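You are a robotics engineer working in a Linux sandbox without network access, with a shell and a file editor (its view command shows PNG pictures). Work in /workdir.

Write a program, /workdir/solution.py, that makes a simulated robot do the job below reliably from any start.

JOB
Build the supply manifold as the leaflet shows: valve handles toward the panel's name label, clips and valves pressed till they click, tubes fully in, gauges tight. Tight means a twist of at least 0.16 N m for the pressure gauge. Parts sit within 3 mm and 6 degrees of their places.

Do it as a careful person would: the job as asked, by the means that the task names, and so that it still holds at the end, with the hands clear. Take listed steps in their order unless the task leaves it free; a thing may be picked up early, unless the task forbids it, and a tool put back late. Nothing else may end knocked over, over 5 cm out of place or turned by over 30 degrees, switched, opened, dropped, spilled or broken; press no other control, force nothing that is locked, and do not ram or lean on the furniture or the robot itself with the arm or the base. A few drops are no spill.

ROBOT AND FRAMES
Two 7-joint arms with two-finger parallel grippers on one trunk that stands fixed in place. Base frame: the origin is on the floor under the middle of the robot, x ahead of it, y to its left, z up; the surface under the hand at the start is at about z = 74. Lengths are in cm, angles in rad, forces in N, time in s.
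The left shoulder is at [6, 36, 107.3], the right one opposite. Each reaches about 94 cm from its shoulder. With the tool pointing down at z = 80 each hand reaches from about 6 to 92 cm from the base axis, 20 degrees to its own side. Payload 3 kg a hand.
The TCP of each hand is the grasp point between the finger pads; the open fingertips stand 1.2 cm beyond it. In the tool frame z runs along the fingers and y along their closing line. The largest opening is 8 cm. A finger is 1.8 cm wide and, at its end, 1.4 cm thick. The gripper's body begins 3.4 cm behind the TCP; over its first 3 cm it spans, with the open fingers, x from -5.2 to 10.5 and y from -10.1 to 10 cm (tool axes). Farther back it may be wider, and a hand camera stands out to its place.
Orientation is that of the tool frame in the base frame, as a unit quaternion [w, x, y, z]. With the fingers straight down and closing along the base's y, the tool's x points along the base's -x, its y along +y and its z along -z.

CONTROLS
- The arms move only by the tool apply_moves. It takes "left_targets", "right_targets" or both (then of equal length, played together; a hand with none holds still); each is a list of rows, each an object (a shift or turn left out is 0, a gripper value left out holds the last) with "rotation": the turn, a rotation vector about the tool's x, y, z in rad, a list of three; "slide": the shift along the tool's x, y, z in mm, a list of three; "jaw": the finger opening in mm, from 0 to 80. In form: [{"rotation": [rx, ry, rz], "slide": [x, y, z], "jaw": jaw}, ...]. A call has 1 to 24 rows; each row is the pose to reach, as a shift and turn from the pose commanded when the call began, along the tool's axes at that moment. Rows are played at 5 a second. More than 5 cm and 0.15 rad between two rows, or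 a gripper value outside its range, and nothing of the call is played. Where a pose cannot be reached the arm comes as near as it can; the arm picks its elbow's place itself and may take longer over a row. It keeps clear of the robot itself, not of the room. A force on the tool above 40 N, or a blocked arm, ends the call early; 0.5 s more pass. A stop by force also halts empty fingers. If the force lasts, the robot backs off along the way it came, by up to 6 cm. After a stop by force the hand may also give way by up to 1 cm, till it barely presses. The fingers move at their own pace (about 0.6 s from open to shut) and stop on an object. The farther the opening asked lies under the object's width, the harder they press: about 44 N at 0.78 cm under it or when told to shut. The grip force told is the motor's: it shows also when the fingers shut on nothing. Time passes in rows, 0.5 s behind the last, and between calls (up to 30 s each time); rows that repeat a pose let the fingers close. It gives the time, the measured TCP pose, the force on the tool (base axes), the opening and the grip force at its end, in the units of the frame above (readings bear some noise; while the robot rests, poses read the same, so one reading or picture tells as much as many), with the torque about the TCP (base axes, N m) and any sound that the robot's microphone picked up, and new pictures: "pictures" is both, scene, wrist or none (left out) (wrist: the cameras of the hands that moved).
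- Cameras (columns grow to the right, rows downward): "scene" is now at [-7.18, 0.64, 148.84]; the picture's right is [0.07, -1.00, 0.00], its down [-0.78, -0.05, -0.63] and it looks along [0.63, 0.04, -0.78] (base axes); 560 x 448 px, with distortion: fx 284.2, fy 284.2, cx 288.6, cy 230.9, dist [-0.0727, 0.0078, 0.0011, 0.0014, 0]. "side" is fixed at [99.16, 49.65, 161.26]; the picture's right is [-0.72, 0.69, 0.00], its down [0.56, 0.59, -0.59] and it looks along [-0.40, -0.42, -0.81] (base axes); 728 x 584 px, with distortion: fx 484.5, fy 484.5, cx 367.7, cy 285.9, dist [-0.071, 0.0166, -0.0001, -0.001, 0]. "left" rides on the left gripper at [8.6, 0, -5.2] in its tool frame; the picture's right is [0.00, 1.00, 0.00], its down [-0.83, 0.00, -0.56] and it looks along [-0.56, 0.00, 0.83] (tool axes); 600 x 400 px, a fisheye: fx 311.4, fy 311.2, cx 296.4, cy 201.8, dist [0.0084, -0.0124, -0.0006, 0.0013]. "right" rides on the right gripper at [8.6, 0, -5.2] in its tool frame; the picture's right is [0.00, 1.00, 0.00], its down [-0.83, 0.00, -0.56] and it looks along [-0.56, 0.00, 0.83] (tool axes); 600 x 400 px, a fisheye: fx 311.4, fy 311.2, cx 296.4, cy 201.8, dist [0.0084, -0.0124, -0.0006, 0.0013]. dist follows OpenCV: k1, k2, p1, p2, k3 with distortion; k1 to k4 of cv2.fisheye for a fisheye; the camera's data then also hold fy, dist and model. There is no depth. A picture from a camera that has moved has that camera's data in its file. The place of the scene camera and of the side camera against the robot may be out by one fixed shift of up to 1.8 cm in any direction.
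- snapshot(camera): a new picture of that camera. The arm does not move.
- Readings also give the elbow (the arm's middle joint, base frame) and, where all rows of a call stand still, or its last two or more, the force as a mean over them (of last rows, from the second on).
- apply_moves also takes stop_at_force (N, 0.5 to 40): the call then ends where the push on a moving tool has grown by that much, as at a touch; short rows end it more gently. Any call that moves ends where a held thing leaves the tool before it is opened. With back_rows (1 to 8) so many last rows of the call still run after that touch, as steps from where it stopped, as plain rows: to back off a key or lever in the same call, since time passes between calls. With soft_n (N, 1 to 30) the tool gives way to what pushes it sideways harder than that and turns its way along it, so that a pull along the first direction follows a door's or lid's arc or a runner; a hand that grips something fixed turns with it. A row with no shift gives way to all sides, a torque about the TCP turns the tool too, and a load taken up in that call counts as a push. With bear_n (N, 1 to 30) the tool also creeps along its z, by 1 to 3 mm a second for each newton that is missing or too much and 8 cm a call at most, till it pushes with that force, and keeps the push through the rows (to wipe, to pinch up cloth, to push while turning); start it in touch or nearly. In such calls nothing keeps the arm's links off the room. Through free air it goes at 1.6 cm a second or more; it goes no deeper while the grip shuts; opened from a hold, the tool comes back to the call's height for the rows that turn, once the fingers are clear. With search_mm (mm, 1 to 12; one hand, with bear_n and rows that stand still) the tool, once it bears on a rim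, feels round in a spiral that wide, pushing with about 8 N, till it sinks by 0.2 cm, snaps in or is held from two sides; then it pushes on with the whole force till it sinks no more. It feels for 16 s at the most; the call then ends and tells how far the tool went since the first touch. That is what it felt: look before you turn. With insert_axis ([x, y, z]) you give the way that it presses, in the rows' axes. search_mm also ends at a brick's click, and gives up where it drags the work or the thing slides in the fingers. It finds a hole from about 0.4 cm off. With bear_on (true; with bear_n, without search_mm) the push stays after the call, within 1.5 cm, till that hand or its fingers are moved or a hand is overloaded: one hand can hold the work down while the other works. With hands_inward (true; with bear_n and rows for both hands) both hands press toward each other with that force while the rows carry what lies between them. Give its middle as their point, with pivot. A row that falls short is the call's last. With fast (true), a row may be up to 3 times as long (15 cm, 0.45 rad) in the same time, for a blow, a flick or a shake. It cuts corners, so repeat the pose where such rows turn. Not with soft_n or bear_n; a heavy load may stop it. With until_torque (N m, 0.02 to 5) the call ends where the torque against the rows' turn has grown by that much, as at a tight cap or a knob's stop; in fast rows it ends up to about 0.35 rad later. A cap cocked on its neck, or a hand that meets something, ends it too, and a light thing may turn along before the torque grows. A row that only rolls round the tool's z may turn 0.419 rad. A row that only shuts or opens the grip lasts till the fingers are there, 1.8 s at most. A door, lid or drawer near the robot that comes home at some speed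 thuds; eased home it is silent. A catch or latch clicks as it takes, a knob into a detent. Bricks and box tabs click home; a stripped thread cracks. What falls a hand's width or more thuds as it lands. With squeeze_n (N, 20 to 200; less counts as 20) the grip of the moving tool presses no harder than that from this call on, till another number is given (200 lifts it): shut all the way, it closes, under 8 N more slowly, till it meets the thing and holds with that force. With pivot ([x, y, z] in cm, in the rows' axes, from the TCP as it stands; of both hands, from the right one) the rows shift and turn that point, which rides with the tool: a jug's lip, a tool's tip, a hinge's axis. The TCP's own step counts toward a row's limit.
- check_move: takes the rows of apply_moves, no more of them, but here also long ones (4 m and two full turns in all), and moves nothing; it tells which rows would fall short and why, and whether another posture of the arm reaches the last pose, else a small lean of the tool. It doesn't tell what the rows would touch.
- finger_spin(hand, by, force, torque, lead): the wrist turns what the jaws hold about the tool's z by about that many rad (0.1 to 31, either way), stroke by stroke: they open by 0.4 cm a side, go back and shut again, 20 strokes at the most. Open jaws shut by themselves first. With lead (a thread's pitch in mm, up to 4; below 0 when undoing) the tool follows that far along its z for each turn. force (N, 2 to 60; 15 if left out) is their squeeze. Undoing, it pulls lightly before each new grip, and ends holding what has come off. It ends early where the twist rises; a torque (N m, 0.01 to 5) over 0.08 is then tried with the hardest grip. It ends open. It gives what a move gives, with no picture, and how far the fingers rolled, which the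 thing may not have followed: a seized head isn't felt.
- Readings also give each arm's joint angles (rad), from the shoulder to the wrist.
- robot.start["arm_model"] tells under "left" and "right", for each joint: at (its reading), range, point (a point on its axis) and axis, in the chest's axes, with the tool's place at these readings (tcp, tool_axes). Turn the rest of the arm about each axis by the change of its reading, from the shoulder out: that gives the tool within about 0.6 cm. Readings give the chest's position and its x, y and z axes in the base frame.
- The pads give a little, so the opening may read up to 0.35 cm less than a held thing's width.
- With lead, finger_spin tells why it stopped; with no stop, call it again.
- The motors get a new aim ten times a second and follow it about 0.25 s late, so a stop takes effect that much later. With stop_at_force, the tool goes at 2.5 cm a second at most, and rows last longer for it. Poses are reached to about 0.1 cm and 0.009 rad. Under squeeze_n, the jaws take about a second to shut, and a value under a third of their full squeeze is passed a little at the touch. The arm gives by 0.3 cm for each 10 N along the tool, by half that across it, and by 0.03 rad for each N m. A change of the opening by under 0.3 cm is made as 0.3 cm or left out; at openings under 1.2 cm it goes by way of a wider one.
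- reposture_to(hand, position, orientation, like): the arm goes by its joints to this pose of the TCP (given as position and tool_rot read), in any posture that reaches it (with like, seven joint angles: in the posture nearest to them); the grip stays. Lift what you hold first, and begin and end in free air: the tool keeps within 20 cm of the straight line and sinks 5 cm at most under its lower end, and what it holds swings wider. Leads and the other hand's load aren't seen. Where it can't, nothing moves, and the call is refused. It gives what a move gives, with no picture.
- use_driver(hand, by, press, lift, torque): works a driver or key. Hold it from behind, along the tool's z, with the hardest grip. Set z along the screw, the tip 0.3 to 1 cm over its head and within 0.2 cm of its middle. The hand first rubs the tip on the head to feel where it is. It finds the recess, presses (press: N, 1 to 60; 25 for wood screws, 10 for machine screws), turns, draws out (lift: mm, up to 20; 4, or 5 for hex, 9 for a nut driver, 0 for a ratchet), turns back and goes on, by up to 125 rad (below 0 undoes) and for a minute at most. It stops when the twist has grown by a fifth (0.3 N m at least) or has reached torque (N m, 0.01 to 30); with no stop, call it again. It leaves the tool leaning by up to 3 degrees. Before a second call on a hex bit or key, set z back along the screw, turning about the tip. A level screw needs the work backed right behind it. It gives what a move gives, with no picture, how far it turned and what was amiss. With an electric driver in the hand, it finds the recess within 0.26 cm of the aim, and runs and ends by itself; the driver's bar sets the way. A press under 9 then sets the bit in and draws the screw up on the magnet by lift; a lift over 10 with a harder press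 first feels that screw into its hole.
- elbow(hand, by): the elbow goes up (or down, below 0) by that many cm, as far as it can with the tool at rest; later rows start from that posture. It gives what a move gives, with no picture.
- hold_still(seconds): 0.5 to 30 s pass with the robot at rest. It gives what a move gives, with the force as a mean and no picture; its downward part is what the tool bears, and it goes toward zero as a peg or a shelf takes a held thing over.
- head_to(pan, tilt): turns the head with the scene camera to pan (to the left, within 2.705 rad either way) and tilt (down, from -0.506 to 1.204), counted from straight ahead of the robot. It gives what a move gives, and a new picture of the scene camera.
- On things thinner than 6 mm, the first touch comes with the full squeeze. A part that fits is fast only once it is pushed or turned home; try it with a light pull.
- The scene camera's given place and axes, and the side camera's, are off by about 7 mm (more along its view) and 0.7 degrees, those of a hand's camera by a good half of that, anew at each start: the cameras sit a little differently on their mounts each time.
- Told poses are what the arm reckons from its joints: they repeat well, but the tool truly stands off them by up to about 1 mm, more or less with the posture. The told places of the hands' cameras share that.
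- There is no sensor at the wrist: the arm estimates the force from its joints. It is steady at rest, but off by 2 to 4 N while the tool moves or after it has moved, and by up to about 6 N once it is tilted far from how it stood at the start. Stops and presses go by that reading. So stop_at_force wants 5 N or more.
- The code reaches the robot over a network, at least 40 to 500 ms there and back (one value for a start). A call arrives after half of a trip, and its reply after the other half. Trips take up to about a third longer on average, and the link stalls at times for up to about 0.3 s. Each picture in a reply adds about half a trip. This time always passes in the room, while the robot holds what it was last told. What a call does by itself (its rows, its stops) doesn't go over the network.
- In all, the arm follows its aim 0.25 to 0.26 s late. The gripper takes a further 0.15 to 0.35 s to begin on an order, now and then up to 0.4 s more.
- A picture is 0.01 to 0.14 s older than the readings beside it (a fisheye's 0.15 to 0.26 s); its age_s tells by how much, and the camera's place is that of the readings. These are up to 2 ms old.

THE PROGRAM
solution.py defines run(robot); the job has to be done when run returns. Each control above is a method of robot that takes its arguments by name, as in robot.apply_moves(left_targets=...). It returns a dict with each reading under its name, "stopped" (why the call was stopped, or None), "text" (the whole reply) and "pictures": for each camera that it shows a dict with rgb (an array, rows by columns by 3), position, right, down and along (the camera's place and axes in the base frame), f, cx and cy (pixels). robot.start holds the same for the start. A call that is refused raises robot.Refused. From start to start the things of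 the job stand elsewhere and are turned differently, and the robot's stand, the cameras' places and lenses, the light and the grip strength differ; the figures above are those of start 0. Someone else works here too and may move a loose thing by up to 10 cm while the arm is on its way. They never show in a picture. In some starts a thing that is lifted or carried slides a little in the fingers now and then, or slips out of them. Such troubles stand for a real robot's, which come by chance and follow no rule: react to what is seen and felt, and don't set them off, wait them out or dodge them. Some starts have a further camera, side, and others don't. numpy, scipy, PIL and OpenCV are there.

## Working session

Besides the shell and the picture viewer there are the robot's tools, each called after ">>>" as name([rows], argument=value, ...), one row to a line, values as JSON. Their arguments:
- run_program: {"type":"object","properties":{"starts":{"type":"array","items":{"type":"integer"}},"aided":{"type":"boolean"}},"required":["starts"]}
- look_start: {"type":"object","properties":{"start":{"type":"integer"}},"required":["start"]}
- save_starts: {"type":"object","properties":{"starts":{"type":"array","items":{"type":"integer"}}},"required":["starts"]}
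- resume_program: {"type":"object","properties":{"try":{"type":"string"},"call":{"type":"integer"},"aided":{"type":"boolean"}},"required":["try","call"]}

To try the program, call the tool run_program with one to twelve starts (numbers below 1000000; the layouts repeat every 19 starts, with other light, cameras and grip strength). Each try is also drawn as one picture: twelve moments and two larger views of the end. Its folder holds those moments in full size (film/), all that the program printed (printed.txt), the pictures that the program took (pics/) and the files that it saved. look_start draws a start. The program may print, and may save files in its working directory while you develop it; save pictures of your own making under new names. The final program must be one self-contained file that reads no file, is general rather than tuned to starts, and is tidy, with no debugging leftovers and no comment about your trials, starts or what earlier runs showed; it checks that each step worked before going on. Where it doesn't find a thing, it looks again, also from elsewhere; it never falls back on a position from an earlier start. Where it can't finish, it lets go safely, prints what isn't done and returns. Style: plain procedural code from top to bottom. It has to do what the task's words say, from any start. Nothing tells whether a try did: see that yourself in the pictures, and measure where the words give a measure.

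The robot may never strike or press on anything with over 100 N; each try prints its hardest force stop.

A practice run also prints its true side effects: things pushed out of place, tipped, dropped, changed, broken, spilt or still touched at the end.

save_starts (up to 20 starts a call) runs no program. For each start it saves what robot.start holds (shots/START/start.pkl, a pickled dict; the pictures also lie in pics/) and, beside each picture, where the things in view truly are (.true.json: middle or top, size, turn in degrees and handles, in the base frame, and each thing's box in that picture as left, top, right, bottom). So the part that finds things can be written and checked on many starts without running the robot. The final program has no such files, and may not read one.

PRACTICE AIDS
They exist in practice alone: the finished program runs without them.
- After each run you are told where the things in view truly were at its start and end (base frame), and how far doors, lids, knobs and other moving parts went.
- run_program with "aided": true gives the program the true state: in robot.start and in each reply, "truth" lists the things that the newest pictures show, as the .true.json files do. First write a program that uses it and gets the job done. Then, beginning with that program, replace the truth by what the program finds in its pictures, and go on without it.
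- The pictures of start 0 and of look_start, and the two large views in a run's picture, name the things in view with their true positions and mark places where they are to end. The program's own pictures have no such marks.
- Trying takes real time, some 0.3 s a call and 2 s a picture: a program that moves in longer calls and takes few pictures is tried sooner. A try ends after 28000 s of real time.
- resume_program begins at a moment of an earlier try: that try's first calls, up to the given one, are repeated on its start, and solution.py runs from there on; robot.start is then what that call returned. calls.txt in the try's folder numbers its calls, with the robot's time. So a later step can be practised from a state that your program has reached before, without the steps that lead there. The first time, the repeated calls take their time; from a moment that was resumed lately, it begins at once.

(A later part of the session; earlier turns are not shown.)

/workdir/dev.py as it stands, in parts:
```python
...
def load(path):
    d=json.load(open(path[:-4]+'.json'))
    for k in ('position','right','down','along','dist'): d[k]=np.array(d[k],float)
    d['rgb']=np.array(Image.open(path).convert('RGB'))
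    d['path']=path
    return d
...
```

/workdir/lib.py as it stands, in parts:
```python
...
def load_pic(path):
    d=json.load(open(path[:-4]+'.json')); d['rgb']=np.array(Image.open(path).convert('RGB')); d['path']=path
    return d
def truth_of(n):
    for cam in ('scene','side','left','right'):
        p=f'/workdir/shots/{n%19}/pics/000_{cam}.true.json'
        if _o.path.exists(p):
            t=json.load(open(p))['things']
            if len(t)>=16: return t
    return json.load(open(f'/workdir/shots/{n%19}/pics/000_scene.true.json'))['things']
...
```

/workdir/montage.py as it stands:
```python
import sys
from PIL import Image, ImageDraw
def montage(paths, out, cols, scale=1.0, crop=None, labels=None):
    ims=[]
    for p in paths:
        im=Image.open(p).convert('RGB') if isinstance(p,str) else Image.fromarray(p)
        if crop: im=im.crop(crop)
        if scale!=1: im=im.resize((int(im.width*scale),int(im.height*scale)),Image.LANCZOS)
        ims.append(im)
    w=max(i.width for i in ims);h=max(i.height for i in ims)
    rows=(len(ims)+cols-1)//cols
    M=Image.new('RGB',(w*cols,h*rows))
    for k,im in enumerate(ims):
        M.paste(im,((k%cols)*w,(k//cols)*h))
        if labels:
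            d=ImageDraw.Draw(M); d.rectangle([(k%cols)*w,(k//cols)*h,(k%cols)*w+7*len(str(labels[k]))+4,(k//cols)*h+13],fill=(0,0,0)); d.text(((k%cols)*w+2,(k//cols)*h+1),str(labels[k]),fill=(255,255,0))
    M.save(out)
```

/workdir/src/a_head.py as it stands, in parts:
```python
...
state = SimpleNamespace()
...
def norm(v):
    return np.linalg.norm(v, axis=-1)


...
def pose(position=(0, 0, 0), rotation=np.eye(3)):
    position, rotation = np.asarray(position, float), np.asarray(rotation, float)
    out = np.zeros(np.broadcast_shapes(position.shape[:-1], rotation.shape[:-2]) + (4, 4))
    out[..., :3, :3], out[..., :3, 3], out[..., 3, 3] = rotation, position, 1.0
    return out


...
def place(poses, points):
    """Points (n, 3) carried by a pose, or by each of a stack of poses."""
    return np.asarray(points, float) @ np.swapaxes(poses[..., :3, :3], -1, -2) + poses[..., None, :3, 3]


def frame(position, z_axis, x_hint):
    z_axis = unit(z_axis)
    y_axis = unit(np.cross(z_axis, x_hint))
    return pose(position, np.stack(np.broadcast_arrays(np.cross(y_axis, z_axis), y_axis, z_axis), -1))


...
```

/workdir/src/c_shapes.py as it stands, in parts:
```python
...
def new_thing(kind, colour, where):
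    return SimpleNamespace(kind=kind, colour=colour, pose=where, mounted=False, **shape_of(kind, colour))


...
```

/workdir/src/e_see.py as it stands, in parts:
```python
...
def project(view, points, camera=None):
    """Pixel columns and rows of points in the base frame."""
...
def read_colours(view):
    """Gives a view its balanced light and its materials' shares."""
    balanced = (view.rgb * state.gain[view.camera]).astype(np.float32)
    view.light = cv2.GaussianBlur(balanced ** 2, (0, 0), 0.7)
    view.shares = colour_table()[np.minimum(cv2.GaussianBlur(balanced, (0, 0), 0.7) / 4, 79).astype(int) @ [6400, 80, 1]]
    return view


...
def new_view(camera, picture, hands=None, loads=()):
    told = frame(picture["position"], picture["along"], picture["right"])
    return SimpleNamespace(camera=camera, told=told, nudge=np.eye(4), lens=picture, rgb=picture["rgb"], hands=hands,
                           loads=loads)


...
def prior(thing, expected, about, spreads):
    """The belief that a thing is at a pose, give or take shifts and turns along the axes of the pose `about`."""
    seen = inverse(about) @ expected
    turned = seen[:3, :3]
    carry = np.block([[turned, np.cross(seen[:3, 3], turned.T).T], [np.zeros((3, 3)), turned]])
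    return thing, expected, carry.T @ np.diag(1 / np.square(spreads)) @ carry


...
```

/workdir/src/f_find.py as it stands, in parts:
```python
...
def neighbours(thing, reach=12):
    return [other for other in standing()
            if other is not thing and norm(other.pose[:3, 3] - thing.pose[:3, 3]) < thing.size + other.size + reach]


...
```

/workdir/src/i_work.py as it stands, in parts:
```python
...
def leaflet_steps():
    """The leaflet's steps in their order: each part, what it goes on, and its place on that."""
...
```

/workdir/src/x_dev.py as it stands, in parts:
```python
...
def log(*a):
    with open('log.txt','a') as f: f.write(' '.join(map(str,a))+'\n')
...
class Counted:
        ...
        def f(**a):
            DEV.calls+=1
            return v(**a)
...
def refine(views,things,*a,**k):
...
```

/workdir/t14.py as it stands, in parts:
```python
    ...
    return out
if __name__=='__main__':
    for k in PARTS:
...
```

View /workdir/runs/016_start16/film.png

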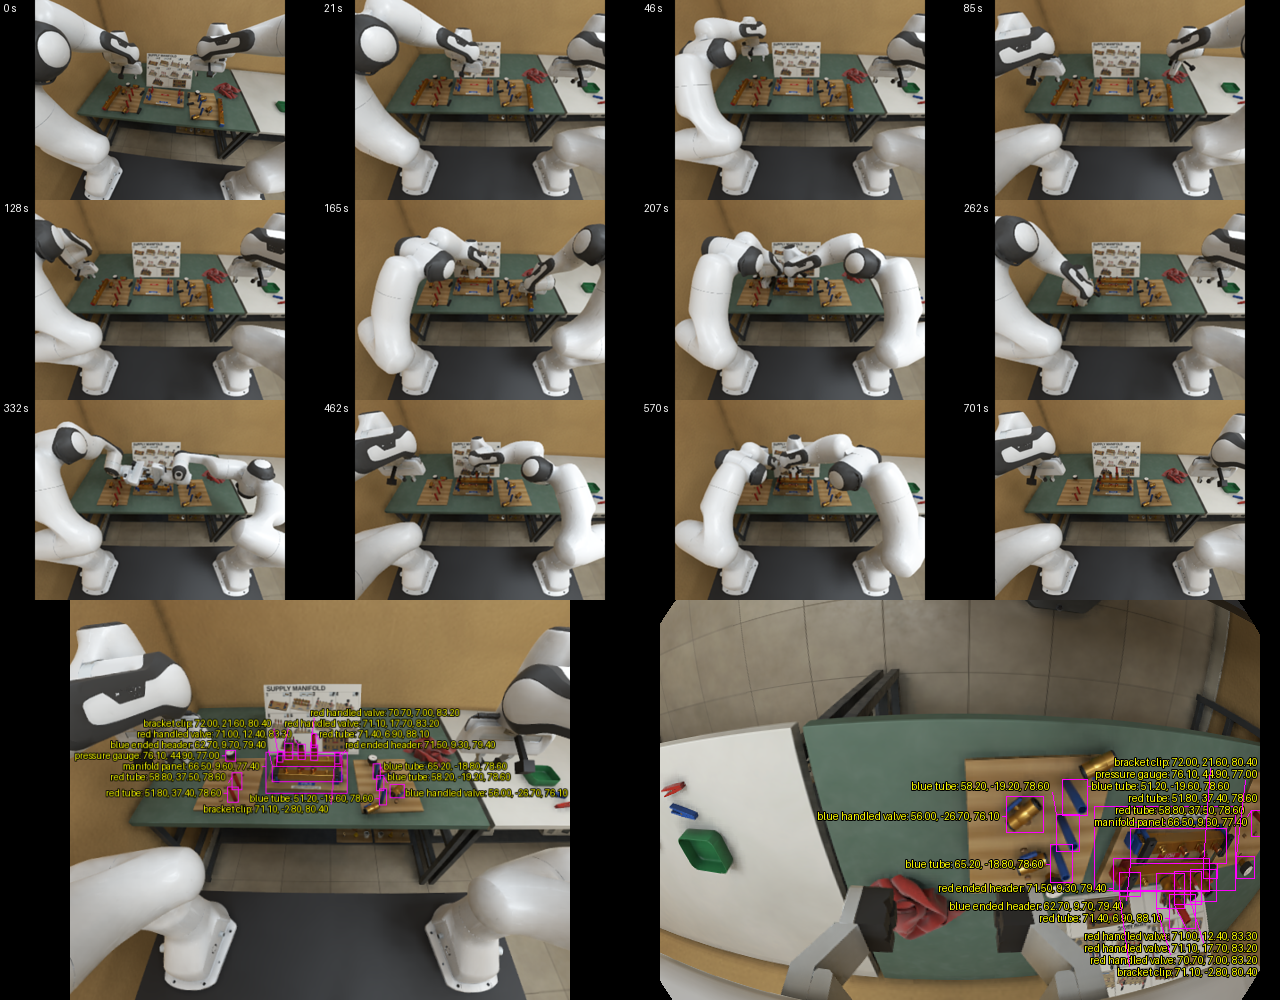

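```bash
cd /workdir && for r in 016_start16 016_start11; do echo == $r; grep -n -e 'line_up: DONE' -A7 runs/$r/log.txt | grep -e 'stop_at' -e bear_n -e 'fit_held' | cut -c1-330 | sed 's/^[0-9]*-//; s/M=\[[^]]*\]//; s/the commanded pose.*//' ; done
```

```text
== 016_start16
  #83 153.0 apply l 15r [-0.1  0.6 44.4] 0.0 j-1 {'stop_at_force': 8} -> p=[71.52, 9.68, 79.59] F=[-0.6, 0.7, -3.5]  o=2.98 g=41.9 | 
fit_held: header sup 0.64 moved in tool [ 0.03  0.01 -0.03] r[ 1.6 -0.3 -0. ] now [71.54  9.57 78.3 ] r[  1.3  -1.  -92.1]
  #105 189.9 apply r 16r [ 0.1  0.3 45.2] 0.0 j-1 {'stop_at_force': 8} -> p=[62.69, 9.89, 79.67] F=[-3.6, 1.6, -3.8]  o=2.98 g=42.7 | 
fit_held: header sup 0.77 moved in tool [-0.08 -0.03  0.01] r[-0.4  0.2 -0. ] now [62.6   9.82 78.26] r[ -0.2   0.5 -92. ]
  #127 223.4 apply l 6r [ 0.2 -0.  15.8] 0.0 j-1 {'stop_at_force': 8} -> p=[71.97, 21.75, 81.48] F=[-1.0, -2.4, 4.6]  o=5.74 g=41.4 | 
  #128 227.2 apply l 15r [0. 0. 0.] 0.0 j-1 {'bear_n': 30, 'insert_axis': [0.01, -0.01, 1.0]} -> p=[71.93, 21.7, 81.35] F=[-11.2, 1.09, 27.64]  o=5.74 g=41.7 | heard: snap
  #153 274.4 apply l 6r [-0.2 -0.1 15.6] 0.0 j-1 {'stop_at_force': 8} -> p=[71.15, -2.38, 82.06] F=[-1.3, -0.9, 0.5]  o=5.74 g=41.8 | stopped in row 6 (left hand): the force on the tool changed by as much as was asked; 
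  #154 277.6 apply l 15r [0. 0. 0.] 0.0 j-1 {'bear_n': 10, 'insert_axis': [-0.01, -0.0, 1.0], 'search_mm': 4} -> p=[71.11, -2.43, 81.42] F=[-3.06, -0.07, 7.06]  o=5.74 g=42.4 | the left tool went since the first touch: [-0.04, -0.05, -0.65] / stopped in row 13 (left hand): it sank and bears again, or is 
  #155 281.3 apply l 15r [0. 0. 0.] 0.0 j-1 {'bear_n': 30, 'insert_axis': [-0.0, -0.01, 1.0]} -> p=[71.1, -2.45, 81.29] F=[-12.93, 7.26, 27.1]  o=5.74 g=41.9 | heard: snap
  #196 355.5 apply l 6r [ 1.5 -0.2 15.9] 0.0 j-1 {'stop_at_force': 8} -> p=[63.29, 21.76, 82.09] F=[-0.8, -1.2, 1.2]  o=5.74 g=42.3 | stopped in row 4 (left hand): the force on the tool changed by as much as was asked; 
  #197 361.4 apply l 15r [0. 0. 0.] 0.0 j-1 {'bear_n': 10, 'insert_axis': [0.1, -0.01, 1.0], 'search_mm': 4} -> p=[63.2, 22.03, 81.21] F=[-2.05, -1.1, 7.65]  o=5.74 g=41.7 | the left tool went since the first touch: [-0.09, 0.28, -0.88] / stopped in row 15 (left hand): it sank and bears again, or is held 
  #198 365.1 apply l 15r [0. 0. 0.] 0.0 j-1 {'bear_n': 30, 'insert_axis': [0.09, -0.01, 1.0]} -> p=[63.22, 22.0, 81.16] F=[-11.51, 1.05, 27.68]  o=5.74 g=42.0 | 
  #220 398.3 apply r 6r [ 0.3 -0.  16. ] 0.0 j-1 {'stop_at_force': 8} -> p=[62.3, -2.34, 81.4] F=[-2.7, -1.0, 4.6]  o=5.74 g=41.9 | 
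  #221 402.0 apply r 15r [0. 0. 0.] 0.0 j-1 {'bear_n': 30, 'insert_axis': [0.02, -0.0, 1.0]} -> p=[62.3, -2.28, 81.28] F=[-9.57, -5.16, 27.73]  o=5.74 g=42.3 | heard: snap
  #255 464.5 apply r 9r [-0.1 -0.8 24. ] 0.0 j-1 {'stop_at_force': 8} -> p=[71.53, 6.94, 83.95] F=[-3.6, -0.4, 0.4]  o=2.71 g=42.3 | 
  #256 468.3 apply r 15r [0. 0. 0.] 0.0 j-1 {'bear_n': 30, 'insert_axis': [-0.0, -0.03, 1.0]} -> p=[71.57, 6.98, 83.91] F=[-12.91, -6.0, 27.14]  o=2.71 g=41.7 | 
  #293 543.8 apply r 8r [ 5.8  0.1 22.6] 0.0 j-1 {'stop_at_force': 8} -> p=[71.53, 12.28, 86.32] F=[-3.0, -2.2, -2.1]  o=2.52 g=41.4 | stopped in row 8 (right hand): the force on the tool changed by as much as was asked; 
  #294 547.5 apply r 15r [0. 0. 0.] 0.0 j-1 {'bear_n': 30, 'insert_axis': [0.25, 0.0, 0.97]} -> p=[71.69, 12.46, 85.86] F=[-7.52, -5.61, 23.92]  o=2.53 g=41.7 | 
  #332 625.7 apply r 9r [-7.3  0.  23.4] 0.0 j-1 {'stop_at_force': 8} -> p=[71.54, 17.58, 85.81] F=[-3.6, -2.4, 3.5]  o=2.52 g=41.6 | 
  #333 629.4 apply r 15r [0. 0. 0.] 0.0 j-1 {'bear_n': 30, 'insert_axis': [-0.3, 0.0, 0.95]} -> p=[71.75, 17.77, 85.52] F=[-10.15, -4.48, 25.3]  o=2.55 g=42.0 | 
  #363 681.6 apply l 9r [ 0.5  0.1 25.1] 0.0 j-1 {'stop_at_force': 8} -> p=[71.39, 6.94, 88.74] F=[-2.1, 0.0, 4.1]  o=1.57 g=42.2 | 
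  #364 685.4 apply l 15r [0. 0. 0.] 0.0 j-1 {'bear_n': 30, 'insert_axis': [0.02, 0.0, 1.0]} -> p=[71.54, 6.83, 88.69] F=[-6.12, 1.81, 27.32]  o=1.57 g=42.0 | 
== 016_start11
  #83 139.7 apply l 15r [-0.7 -0.2 44.4] 0.0 j-1 {'stop_at_force': 8} -> p=[57.89, 5.91, 79.28] F=[-0.6, 1.1, -2.8]  o=2.99 g=38.1 | 
fit_held: header sup 0.72 moved in tool [-0.01 -0.02  0.  ] r[-0.2 -0.3  0.1] now [58.24  5.82 78.35] r[ -0.   -0.4 -14.4]
  #110 179.5 apply r 16r [-0.4 -0.5 45.1] 0.0 j-1 {'stop_at_force': 8} -> p=[54.56, -2.23, 79.61] F=[-1.3, -1.5, -1.3]  o=2.99 g=37.6 | stopped in row 16 (right hand): the force on the tool changed by as much as was asked; 
fit_held: header sup 0.64 moved in tool [-0.    0.01  0.02] r[ 0.2 -0.2  0. ] now [56.04 -2.58 78.53] r[ -0.   -0.1 -14.2]
  #138 221.6 apply l 6r [ 0.1  0.1 16.3] 0.0 j-1 {'stop_at_force': 8} -> p=[45.92, 8.96, 81.4] F=[-0.9, 0.4, 0.6]  o=5.75 g=38.1 | stopped in row 6 (left hand): the force on the tool changed by as much as was asked; 
  #139 225.2 apply l 15r [0. 0. 0.] 0.0 j-1 {'bear_n': 30, 'insert_axis': [0.01, 0.0, 1.0]} -> p=[45.88, 8.94, 81.27] F=[-11.25, 7.34, 27.91]  o=5.75 g=38.3 | heard: snap
fit_held: clip sup 0.76 moved in tool [-0.04 -0.01 -0.  ] r[-0.1  1.3  0. ] now [46.32  8.68 80.45] r[ -0.3  -1.3 -14.1]
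  #162 258.1 apply r 6r [ 0.1  0.  16.5] 0.0 j-1 {'stop_at_force': 8} -> p=[69.97, 2.98, 81.43] F=[0.2, 0.3, 1.5]  o=1.7 g=38.1 | stopped in row 6 (right hand): the force on the tool changed by as much as was asked; 
  #163 261.7 apply r 15r [0. 0. 0.] 0.0 j-1 {'bear_n': 30, 'insert_axis': [0.0, 0.0, 1.0]} -> p=[70.0, 2.98, 81.3] F=[-11.6, -8.75, 26.76]  o=1.7 g=38.3 | heard: snap
  #215 344.1 apply r 6r [ 0.4  0.1 16.7] 0.0 j-1 {'stop_at_force': 8} -> p=[42.31, 0.82, 80.88] F=[0.5, -1.0, 1.2]  o=5.78 g=37.5 | stops so far: 1, the hardest at 43 N / stopped in row 3 (right hand): the force on the tool passed its limit at 43 N (the readings are from after the stop); the commanded po
  #216 354.1 apply r 15r [0. 0. 0.] 0.0 j-1 {'bear_n': 10, 'insert_axis': [0.02, 0.01, 1.0], 'search_mm': 4} -> p=[41.73, 0.54, 79.04] F=[-1.66, -1.36, 8.59]  o=5.78 g=38.0 | the right tool went since the first touch: [-0.56, -0.25, -1.58] / stops so far: 1, the hardest at 43 N / stopped in row 15 (right
  #217 357.7 apply r 15r [0. 0. 0.] 0.0 j-1 {'bear_n': 30, 'insert_axis': [0.03, 0.01, 1.0]} -> p=[41.79, 0.55, 79.05] F=[-7.85, -9.18, 28.12]  o=5.78 g=37.9 | stops so far: 1, the hardest at 43 N
  #244 400.3 apply l 6r [-0.1  0.  16.7] 0.0 j-1 {'stop_at_force': 8} -> p=[67.9, -5.52, 81.43] F=[-0.5, 0.8, 0.7]  o=1.7 g=38.5 | stops so far: 1, the hardest at 43 N / stopped in row 6 (left hand): the force on the tool changed by as much as was asked; 
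  #245 403.9 apply l 15r [0. 0. 0.] 0.0 j-1 {'bear_n': 30, 'insert_axis': [-0.0, 0.0, 1.0]} -> p=[67.91, -5.56, 81.29] F=[-11.48, 7.57, 26.84]  o=1.7 g=37.8 | heard: snap / stops so far: 1, the hardest at 43 N
  #344 580.3 apply r 8r [ 0.  -0.  23.7] 0.0 j-1 {'stop_at_force': 8} -> p=[60.62, 5.35, 85.41] F=[-1.7, -0.9, 1.9]  o=2.58 g=38.4 | stops so far: 2, the hardest at 43 N
  #345 583.9 apply r 15r [0. 0. 0.] 0.0 j-1 {'bear_n': 30, 'insert_axis': [0.0, -0.0, 1.0]} -> p=[60.65, 5.47, 85.4] F=[-7.92, -5.89, 27.75]  o=2.58 g=38.0 | stops so far: 2, the hardest at 43 N
  #400 682.8 apply r 9r [-0.   0.1 24.4] 0.0 j-1 {'stop_at_force': 8} -> p=[55.34, 6.71, 85.97] F=[-0.9, -2.5, 0.2]  o=2.55 g=37.7 | stops so far: 2, the hardest at 43 N / stopped in row 9 (right hand): the force on the tool changed by as much as was asked; 
  #401 686.4 apply r 15r [0. 0. 0.] 0.0 j-1 {'bear_n': 30, 'insert_axis': [-0.0, 0.0, 1.0]} -> p=[55.43, 6.78, 85.51] F=[-5.99, -7.14, 26.19]  o=2.52 g=38.1 | heard: snap / stops so far: 2, the hardest at 43 N
fit_held: valve sup 0.80 moved in tool [ 0.02 -0.   -0.04] r[ 0.2  1.6 -0.3] now [55.36  6.76 83.28] r[ -0.7   0.7 -13.6]
  #454 796.4 apply r 8r [-0.8  0.2 24. ] 0.0 j-1 {'stop_at_force': 8} -> p=[50.05, 8.09, 85.91] F=[-0.9, -0.3, 2.6]  o=2.55 g=38.5 | stops so far: 2, the hardest at 43 N / stopped in row 8 (right hand): the force on the tool changed by as much as was asked; 
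  #455 800.1 apply r 15r [0. 0. 0.] 0.0 j-1 {'bear_n': 30, 'insert_axis': [-0.03, 0.01, 1.0]} -> p=[50.1, 8.1, 85.36] F=[-8.08, -9.33, 26.48]  o=2.55 g=37.6 | heard: snap / stops so far: 2, the hardest at 43 N
  #485 845.1 apply l 9r [-0.  -0.  25.4] 0.0 j-1 {'stop_at_force': 8} -> p=[60.51, 5.31, 90.62] F=[-0.7, -0.6, -0.7]  o=1.6 g=37.8 | stops so far: 2, the hardest at 43 N / stopped in row 5 (left hand): the force on the tool changed by as much as was asked; 
  #486 851.8 apply l 15r [0. 0. 0.] 0.0 j-1 {'bear_n': 10, 'insert_axis': [-0.0, -0.0, 1.0], 'search_mm': 4} -> p=[60.6, 5.04, 88.78] F=[-1.1, 0.16, 5.94]  o=1.6 g=38.1 | the left tool went since the first touch: [0.08, -0.28, -1.83] / stops so far: 2, the hardest at 43 N / stopped in row 15 (left hand)
  #487 855.5 apply l 15r [0. 0. 0.] 0.0 j-1 {'bear_n': 30, 'insert_axis': [-0.0, -0.01, 1.0]} -> p=[60.78, 4.96, 88.76] F=[-6.92, 4.39, 26.89]  o=1.6 g=37.9 | stops so far: 2, the hardest at 43 N
```

```bash
cd /workdir && grep -n -e 'look' -e '^fit_held' -e '^mount' -e '^pick' -e hand_over runs/016_start16/log.txt | sed -n '/valve/,$p' | cut -c1-60 | awk '{printf "%s %s %s %s %s| ", $2,$3,$4,$5,$6} END{print ""}' | cut -c1-3000; python3 - <<'EOF'
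from lib import *
for n in range(19):
    print(n,[(t['name'].split()[-1][:2],t['tilt']) for t in truth_of(n) if t['tilt']>3 and 'valve' not in t['name']],[(t['tilt']) for t in truth_of(n) if 'valve' in t['name']])
print(truth_of(16)[9])
EOF
```

```text
valve sup 0.61 moved in| DONE    | #242 look left pic 243| #243 look right pic 244| valve sup 0.60 moved in| #249 look right pic 250| valve sup 0.72 moved in| DONE    | #252 look right pic 253| valve sup 0.72 moved in| #254 look right pic 255| valve sup 0.74 moved in| #261 look right pic 262| valve sup 0.76 moved in| #264 look right pic 265| DONE valve off seat [-0.03| #267 look left pic 268| #269 look left pic 270| #274 look left pic 275| valve sup 0.91 moved in| DONE    | #279 look left pic 280| #280 look right pic 281| valve sup 0.78 moved in| #286 look right pic 287| valve sup 0.84 moved in| DONE    | #290 look right pic 291| valve sup 0.83 moved in| #292 look right pic 293| valve sup 0.81 moved in| #299 look right pic 300| valve sup 0.81 moved in| #302 look right pic 303| DONE valve off seat [-0.05| #304 look left pic 305| #306 look left pic 307| #311 look left pic 312| valve sup 0.68 moved in| DONE    | #317 look left pic 318| #318 look right pic 319| valve sup 0.69 moved in| #324 look right pic 325| valve sup 0.55 moved in| DONE    | #329 look right pic 330| valve sup 0.74 moved in| #331 look right pic 332| valve sup 0.80 moved in| #338 look right pic 339| valve sup 0.63 moved in| #342 look right pic 343| DONE valve off seat [0.02| #344 look left pic 345| #346 look left pic 347| #351 look left pic 352| tube sup 0.80 moved in| DONE    | #358 look left pic 359| tube sup 0.90 moved in| #360 look left pic 361| tube sup 0.82 moved in| #362 look left pic 363| tube sup 0.87 moved in| #369 look left pic 370| tube sup 0.74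 moved in| #372 look left pic 373| DONE tube off seat [0.03| 
0 [('he', 90), ('cl', 16)] [90, 90, 90, 90]
1 [] [90, 90, 90, 90]
2 [('he', 25)] [90, 90, 90, 90]
3 [('cl', 15)] [90, 0, 0, 90]
4 [('cl', 15), ('cl', 13)] [78, 90, 90, 103]
5 [('he', 7), ('cl', 14)] [89, 90, 90, 78]
6 [] [90, 79, 90, 90]
7 [('ga', 180)] [90, 90, 90, 90]
8 [('cl', 90)] [90, 0, 0, 90]
9 [('cl', 34)] [90, 0, 90, 102]
10 [('cl', 17)] [90, 90, 90, 90]
11 [] [90, 90, 90, 90]
12 [('ga', 180)] [90, 93, 90, 82]
13 [('ga', 180), ('cl', 25), ('cl', 14)] [80, 90, 90, 0]
14 [] [90, 0, 90, 90]
15 [] [90, 90, 90, 90]
16 [('he', 14)] [90, 90, 90, 90]
17 [] [90, 90, 90, 90]
18 [('he', 12), ('cl', 90)] [90, 90, 0, 90]
{'name': 'red handled valve', 'centre': [68.1, 46.4, 76.1], 'size': [2.8, 4.1, 5.9], 'yaw': -86.0, 'tilt': 90, 'foot_top_z': [74.1, 78.1], 'box': [193, 198, 206, 213]}
```

```bash
cd /workdir && cat > crop.py <<'EOF'
"""python3 crop.py RUN cols scale x0 y0 x1 y1 nums... -> v/a.png (gamma brightened); nums may be RUN:num"""
import sys,glob,cv2,numpy as np
run,cols,sc=sys.argv[1],int(sys.argv[2]),float(sys.argv[3]); x0,y0,x1,y1=map(int,sys.argv[4:8]); ims=[]
for n in sys.argv[8:]:
    r=run
    if ':' in n: r,n=n.split(':')
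    if n.startswith('o'): f=glob.glob(f'/workdir/runs/{r}/{n}*.jpg')[0]; im=cv2.imread(f)[2*y0:2*y1,2*x0:2*x1]; s=sc/2
    else: f=glob.glob(f'/workdir/runs/{r}/pics/{int(n):03d}_*.png')[0]; im=cv2.imread(f)[y0:y1,x0:x1]; s=sc
    im=cv2.resize(im,(int((x1-x0)*sc),int((y1-y0)*sc)),interpolation=cv2.INTER_CUBIC if s>1 else cv2.INTER_AREA); im=(255*(im/255)**0.75).astype(np.uint8)
    cv2.putText(im,n,(4,18),0,0.6,(0,255,255),2); ims.append(im)
while len(ims)%cols: ims.append(0*ims[0])
cv2.imwrite('/workdir/v/a.png',np.vstack([np.hstack(ims[i:i+cols]) for i in range(0,len(ims),cols)]))
EOF
python3 crop.py 016_start16 3 1.9 180 130 420 400 253 265 250 291 303 287
```

```text
Traceback (most recent call last):
  File "/workdir/crop.py", line 8, in <module>
    else: f=glob.glob(f'/workdir/runs/{r}/pics/{int(n):03d}_*.png')[0]; im=cv2.imread(f)[y0:y1,x0:x1]; s=sc
            ~~~~~~~~~~~~~~~~~~~~~~~~~~~~~~~~~~~~~~~~~~~~~~~~~~~~~~~^^^
IndexError: list index out of range
```

View /workdir/v/a.png

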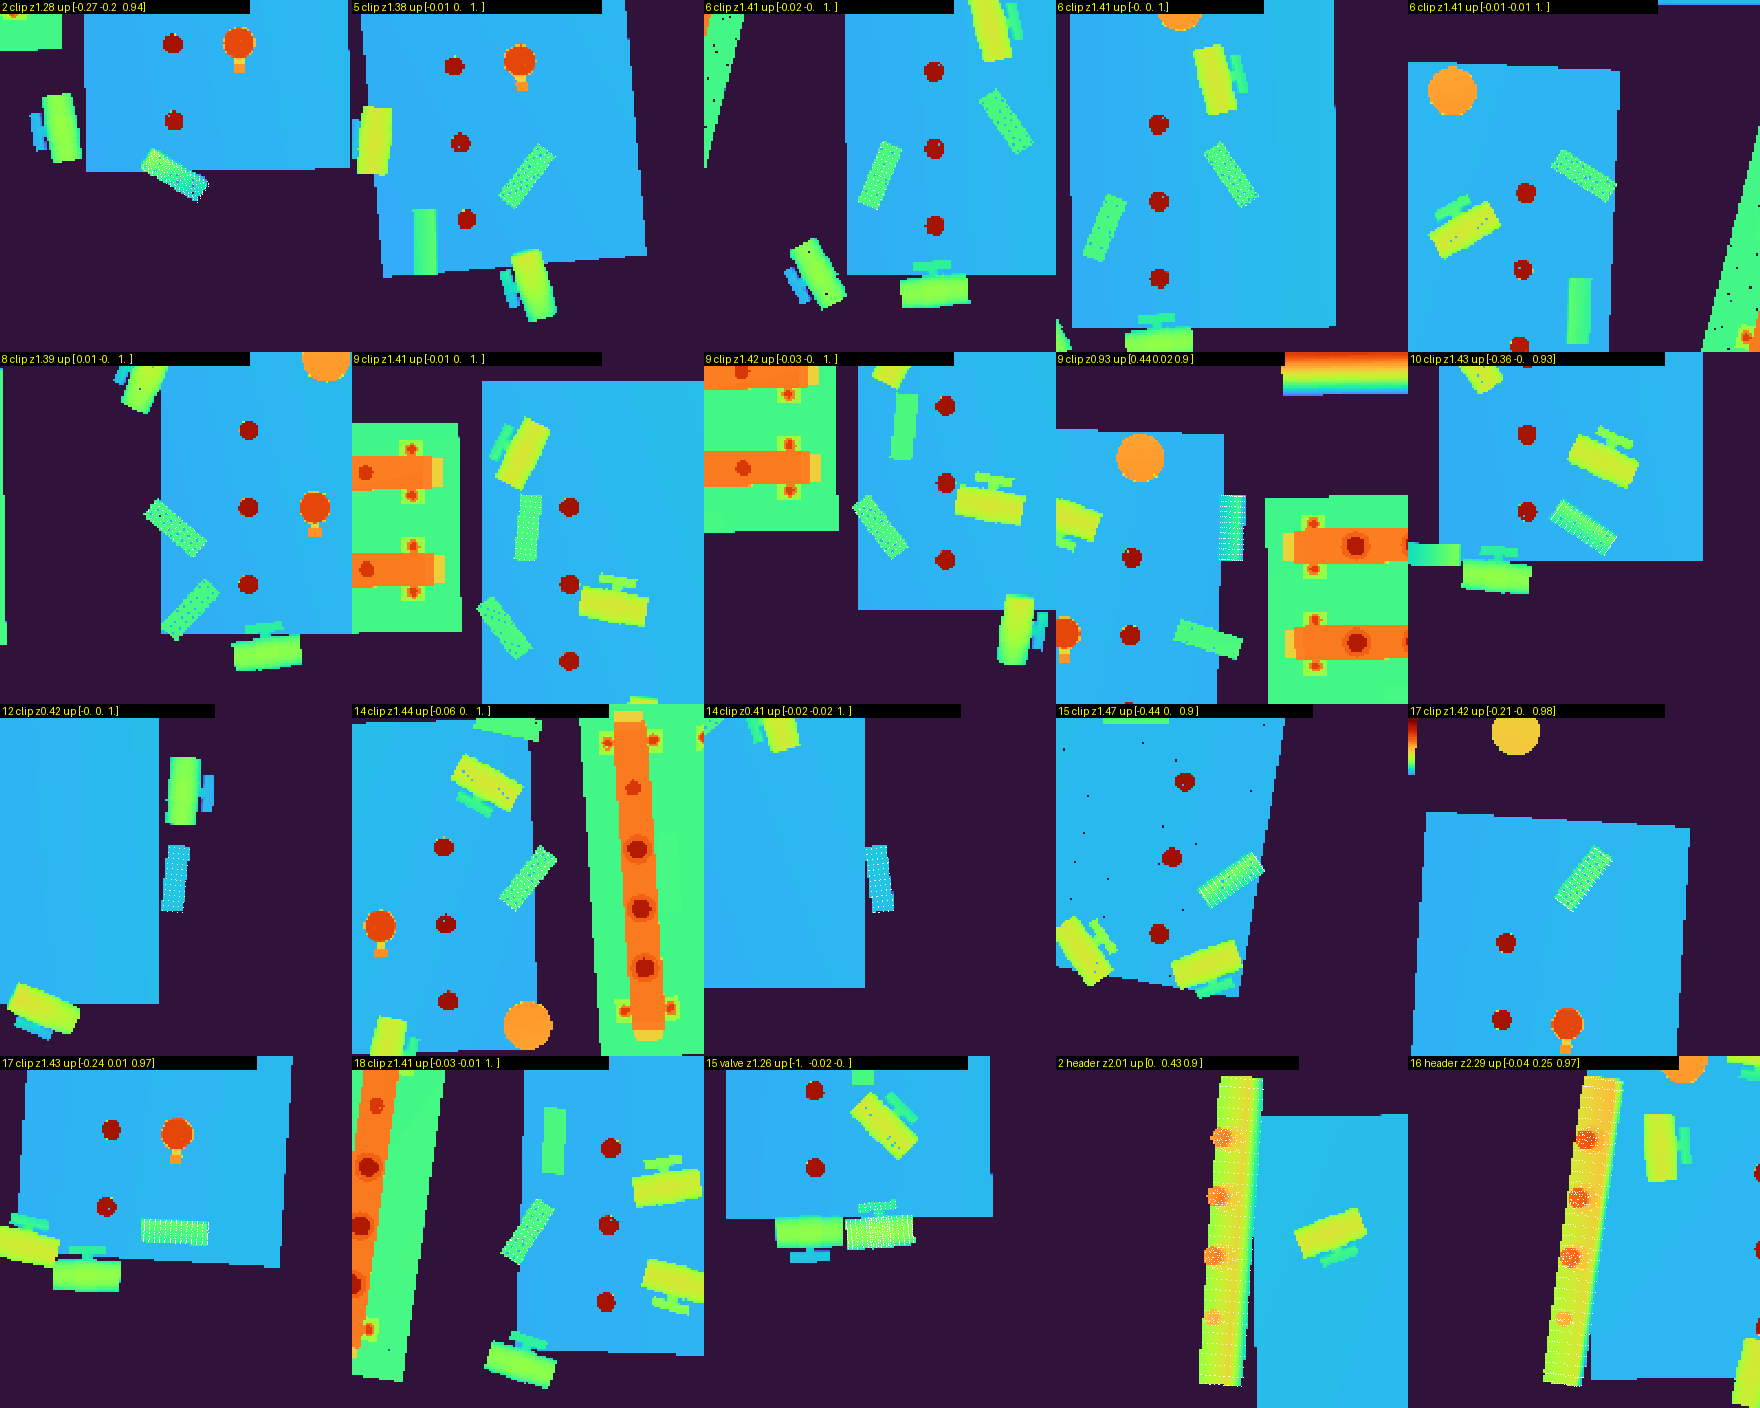

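```bash
cd /workdir && ls runs/016_start16/pics/*.png | xargs -n1 basename | tr '\n' ' ' | cut -c1-1500; echo; sed -n '250,256p' runs/016_start16/calls.txt; du -sh runs; df -h . | tail -1
```

```text
000_left.png 000_right.png 000_scene.png 000_side.png 006_scene.png 008_left.png 011_left.png 013_left.png 016_left.png 018_left.png 021_left.png 023_left.png 026_left.png 028_left.png 031_left.png 033_left.png 036_left.png 038_left.png 040_left.png 043_left.png 047_right.png 049_right.png 052_right.png 054_right.png 057_right.png 059_right.png 062_right.png 064_right.png 067_right.png 069_right.png 072_right.png 074_right.png 077_right.png 079_right.png 081_right.png 087_left.png 089_left.png 095_left.png 099_left.png 101_left.png 103_left.png 107_left.png 109_right.png 111_right.png 117_right.png 122_right.png 124_right.png 127_right.png 130_right.png 134_right.png 137_left.png 139_left.png 145_left.png 147_left.png 150_left.png 152_left.png 160_left.png 163_left.png 167_left.png 169_left.png 174_left.png 179_left.png 181_left.png 190_left.png 193_left.png 197_right.png 199_right.png 204_right.png 210_right.png 211_left.png 218_left.png 222_left.png 225_left.png 227_left.png 229_left.png 238_left.png 241_left.png 243_right.png 245_right.png 251_right.png 253_right.png 255_right.png 262_right.png 265_right.png 268_left.png 270_left.png 275_left.png 280_left.png 281_right.png 287_right.png 290_right.png 293_right.png 300_right.png 303_right.png 306_left.png 309_left.png 314_left.png 319_left.png 321_right.png 327_right.png 331_right.png 334_right.png 341_right.png 344_right.png 346_left.png 348_left.png 354_left.png 360_left.png 361_right.png 368_right.png 373_right.png 375_r

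250 456.9 s apply_moves
251 459.3 s apply_moves
252 459.5 s snapshot
253 461.5 s apply_moves
254 461.7 s snapshot
255 464.5 s apply_moves
256 468.3 s apply_moves
656M	runs
/dev/vda        252G  2.2G   79G   3% /
```

```bash
cd /workdir && cat > crop.py <<'EOF'
"""python3 crop.py RUN cols scale x0 y0 x1 y1 nums... -> v/a.png (gamma brightened); nums may be RUN:num, oNNNN_kind for overlays"""
import sys,glob,cv2,re,os,numpy as np
def picfiles(r):
    ns=[int(m) for m in re.findall(r'look \w+ pic (\d+)',open(f'/workdir/runs/{r}/log.txt').read())]
    fs=sorted([f for f in glob.glob(f'/workdir/runs/{r}/pics/*.png') if '/000_' not in f and ('_left' in f or '_right' in f)],key=lambda f:int(os.path.basename(f).split('_')[0]))
    return dict(zip(ns[::-1],fs[::-1]))
if __name__=='__main__':
  run,cols,sc=sys.argv[1],int(sys.argv[2]),float(sys.argv[3]); x0,y0,x1,y1=map(int,sys.argv[4:8]); ims=[]
  if os.path.exists('/workdir/v/a.png'): os.remove('/workdir/v/a.png')
  for n in sys.argv[8:]:
    r=run
    if ':' in n: r,n=n.split(':')
    if n.startswith('o'): f=glob.glob(f'/workdir/runs/{r}/{n}*.jpg')[0]; im=cv2.imread(f)[2*y0:2*y1,2*x0:2*x1]; s=sc/2
    else: im=cv2.imread(picfiles(r)[int(n)])[y0:y1,x0:x1]; s=sc
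    im=cv2.resize(im,(int((x1-x0)*sc),int((y1-y0)*sc)),interpolation=cv2.INTER_CUBIC if s>1 else cv2.INTER_AREA); im=(255*(im/255)**0.75).astype(np.uint8)
    cv2.putText(im,n,(4,18),0,0.6,(0,255,255),2); ims.append(im)
  while len(ims)%cols: ims.append(0*ims[0])
  cv2.imwrite('/workdir/v/a.png',np.vstack([np.hstack(ims[i:i+cols]) for i in range(0,len(ims),cols)]))
EOF
python3 crop.py 016_start16 3 1.9 180 130 420 400 253 265 250 291 303 287
```

```text
(no output)
```

View /workdir/v/a.png

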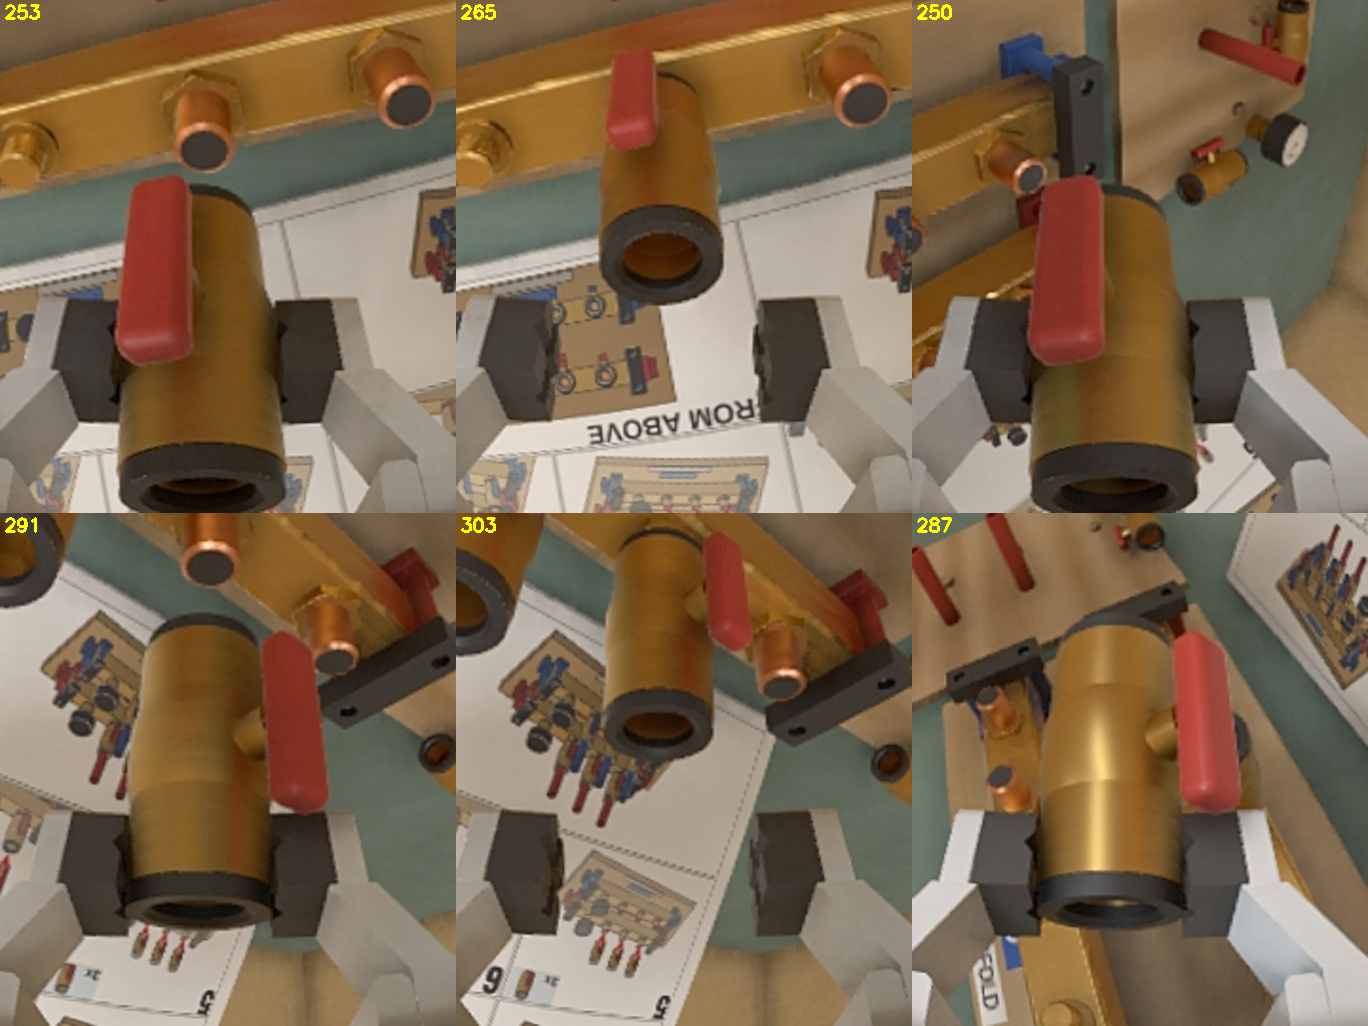

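```bash
cd /workdir && cat > rep.py <<'EOF'
"""offline replay helpers for executor runs"""
from lib import *
from crop import picfiles
def records(run):
    out={}
    with open(f'/workdir/runs/{run}/views.pkl','rb') as f:
        while True:
            try: r=pickle.load(f); out[r['n']]=r
            except EOFError: return out
def things_of(light):
    out=[]
    for t in light:
        n=new_thing(t['kind'],t['colour'],t['pose']); vars(n).update(t); out.append(n)
    return out
def open_state(run,n=None):
    fs=sorted(glob.glob(f'/workdir/runs/{run}/state*.pkl')); f=[x for x in fs if n is None or int(x[-8:-4])<=n][-1:] or fs[:1]
    d=pickle.load(open(f[0],'rb')); vars(state).update(d); state.things=things_of(d['things']); state.panel=state.things[d['panel']]; state.lost=[]
    state.ground=(cv2.imdecode(d['ground'],-1)/100+70).astype(np.float32); state.steps=leaflet_steps()
    for s,i in zip(state.steps,d['parts']): s.part=None if i is None else state.things[i]
    state.holds={a:SimpleNamespace(**dict(h,thing=state.things[h['thing']])) for a,h in d['holds'].items()}
_cache={}
def view_at(run,n,world=True):
    """the view n; with world, also the state as it was when that was taken"""
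    if run not in _cache: _cache[run]=records(run),picfiles(run)
    r=_cache[run][0][n]
    if world:
        open_state(run,n); state.things=things_of(r['things']); state.panel=[t for t in state.things if t.kind=='panel'][0]; state.mount=dict(r['mount'])
        state.holds={a:SimpleNamespace(thing=state.things[i],grasp=g,width=w) for a,(i,g,w) in r['holds'].items()}
        state.reply={}
        for a,T in r['tool'].items():
            x,y,z,w=Rotation.from_matrix(T[:3,:3]).as_quat(); state.reply[a+'_position']=T[:3,3]; state.reply[a+'_tool_rot']=[w,x,y,z]
    v=new_view(r['arm'],load_pic(_cache[run][1][n]),r['hands'],[(state.things[i] if world else None,s) for i,s in r['loads']]); v.n=n
    return read_colours(v)
def flat(v,T,w,res):
    xs,ys=np.meshgrid(np.arange(-w*res,w*res+1)/res,-np.arange(-w*res,w*res+1)/res)
    P=place(T,np.stack([xs,ys,0*xs],-1).reshape(-1,3)).reshape(xs.shape+(3,)); c,r=project(v,P)
    return cv2.remap((v.rgb*state.gain[v.camera]).clip(0,255).astype(np.uint8),c.astype(np.float32),r.astype(np.float32),cv2.INTER_CUBIC)
def save(ims,cols,name='a',gamma=1.0):
    ims=list(ims)
    while len(ims)%cols: ims.append(0*ims[0])
    im=np.vstack([np.hstack(ims[i:i+cols]) for i in range(0,len(ims),cols)])
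    cv2.imwrite(f'/workdir/v/{name}.png',(255*(im[...,::-1]/255)**gamma).astype(np.uint8))
EOF
grep -e 'look' -e '^fit_held' -e '^mount' -e '^pick' -e hand_over -e '!!' runs/016_start11/log.txt | sed -n '/valve/,$p' | sed 's/.*pic //' | awk '{printf "%s %s| ", $1,$2} END{print ""}' | cut -c1-3000
cat > t17.py <<'EOF'
from rep import *
ims=[]
for run,n,lab in [('016_start16',265,'DOWN'),('016_start16',343,'DOWN'),('016_start16',359,'DOWN'),('016_start16',303,'up')]+[('016_start11',int(a.split(':')[0]),a.split(':')[1]) for a in sys.argv[1:]]:
    v=view_at(run,n); vs=[t for t in state.things if t.kind=='valve' and t.mounted]
    t=min(vs,key=lambda t:norm((t.pose[:3,3]-v.told[:3,3]+v.told[:3,2]*-14)))
    refine([v],[t],neighbours(t),(10,7,5,4,3),[prior(t,t.pose,t.pose,[0.1,0.1,0.2,0.02,0.02,0.05])])
    T=frame(place(t.pose,[(0,0,2.96)])[0],t.pose[:3,2],np.cross(t.pose[:3,2],v.told[:3,3]-t.pose[:3,3]))
    im=flat(v,T,1.6,100).copy(); cv2.putText(im,f'{n} {lab}',(4,18),0,0.6,(255,255,0),2); ims.append(im)
save(ims,4,gamma=0.55)
EOF
```

```text
fit_held: valve| pick: DONE| !! travel:| !! hand_over:| !! advance:| 291 | 293 | 295 | 297 | 299 | 302 | 304 | 306 | !! pick:| !! advance:| 308 | 310 | 312 | 314 | 316 | 319 | 321 | 323 | 328 | fit_held: valve| pick: DONE| 332 | 333 | fit_held: valve| 339 | fit_held: valve| hand_over: DONE| 342 | fit_held: valve| 344 | fit_held: valve| 351 | fit_held: valve| 354 | mount: DONE| 357 | 359 | 364 | fit_held: tube| pick: DONE| 368 | fit_held: tube| 373 | 375 | 377 | 382 | fit_held: valve| pick: DONE| 386 | 387 | fit_held: valve| 393 | fit_held: valve| hand_over: DONE| 396 | fit_held: valve| 398 | fit_held: valve| 400 | fit_held: valve| 406 | fit_held: valve| 409 | mount: DONE| 411 | 413 | 418 | fit_held: tube| pick: DONE| 421 | fit_held: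 tube| 426 | 430 | 432 | 437 | fit_held: valve| pick: DONE| 442 | 443 | fit_held: valve| 449 | fit_held: valve| hand_over: DONE| 452 | fit_held: valve| 454 | fit_held: valve| 461 | fit_held: valve| 464 | mount: DONE| 466 | 468 | 473 | fit_held: tube| pick: DONE| 476 | fit_held: tube| 478 | fit_held: tube| 480 | fit_held: tube| 482 | fit_held: tube| 484 | fit_held: tube| 493 | fit_held: tube| 496 | mount: DONE| 
```

```bash
cd /workdir && export OMP_NUM_THREADS=1 OPENBLAS_NUM_THREADS=1; python3 t17.py 354:DOWN 476:DOWN 409:up 464:up
```

```text
(no output)
```

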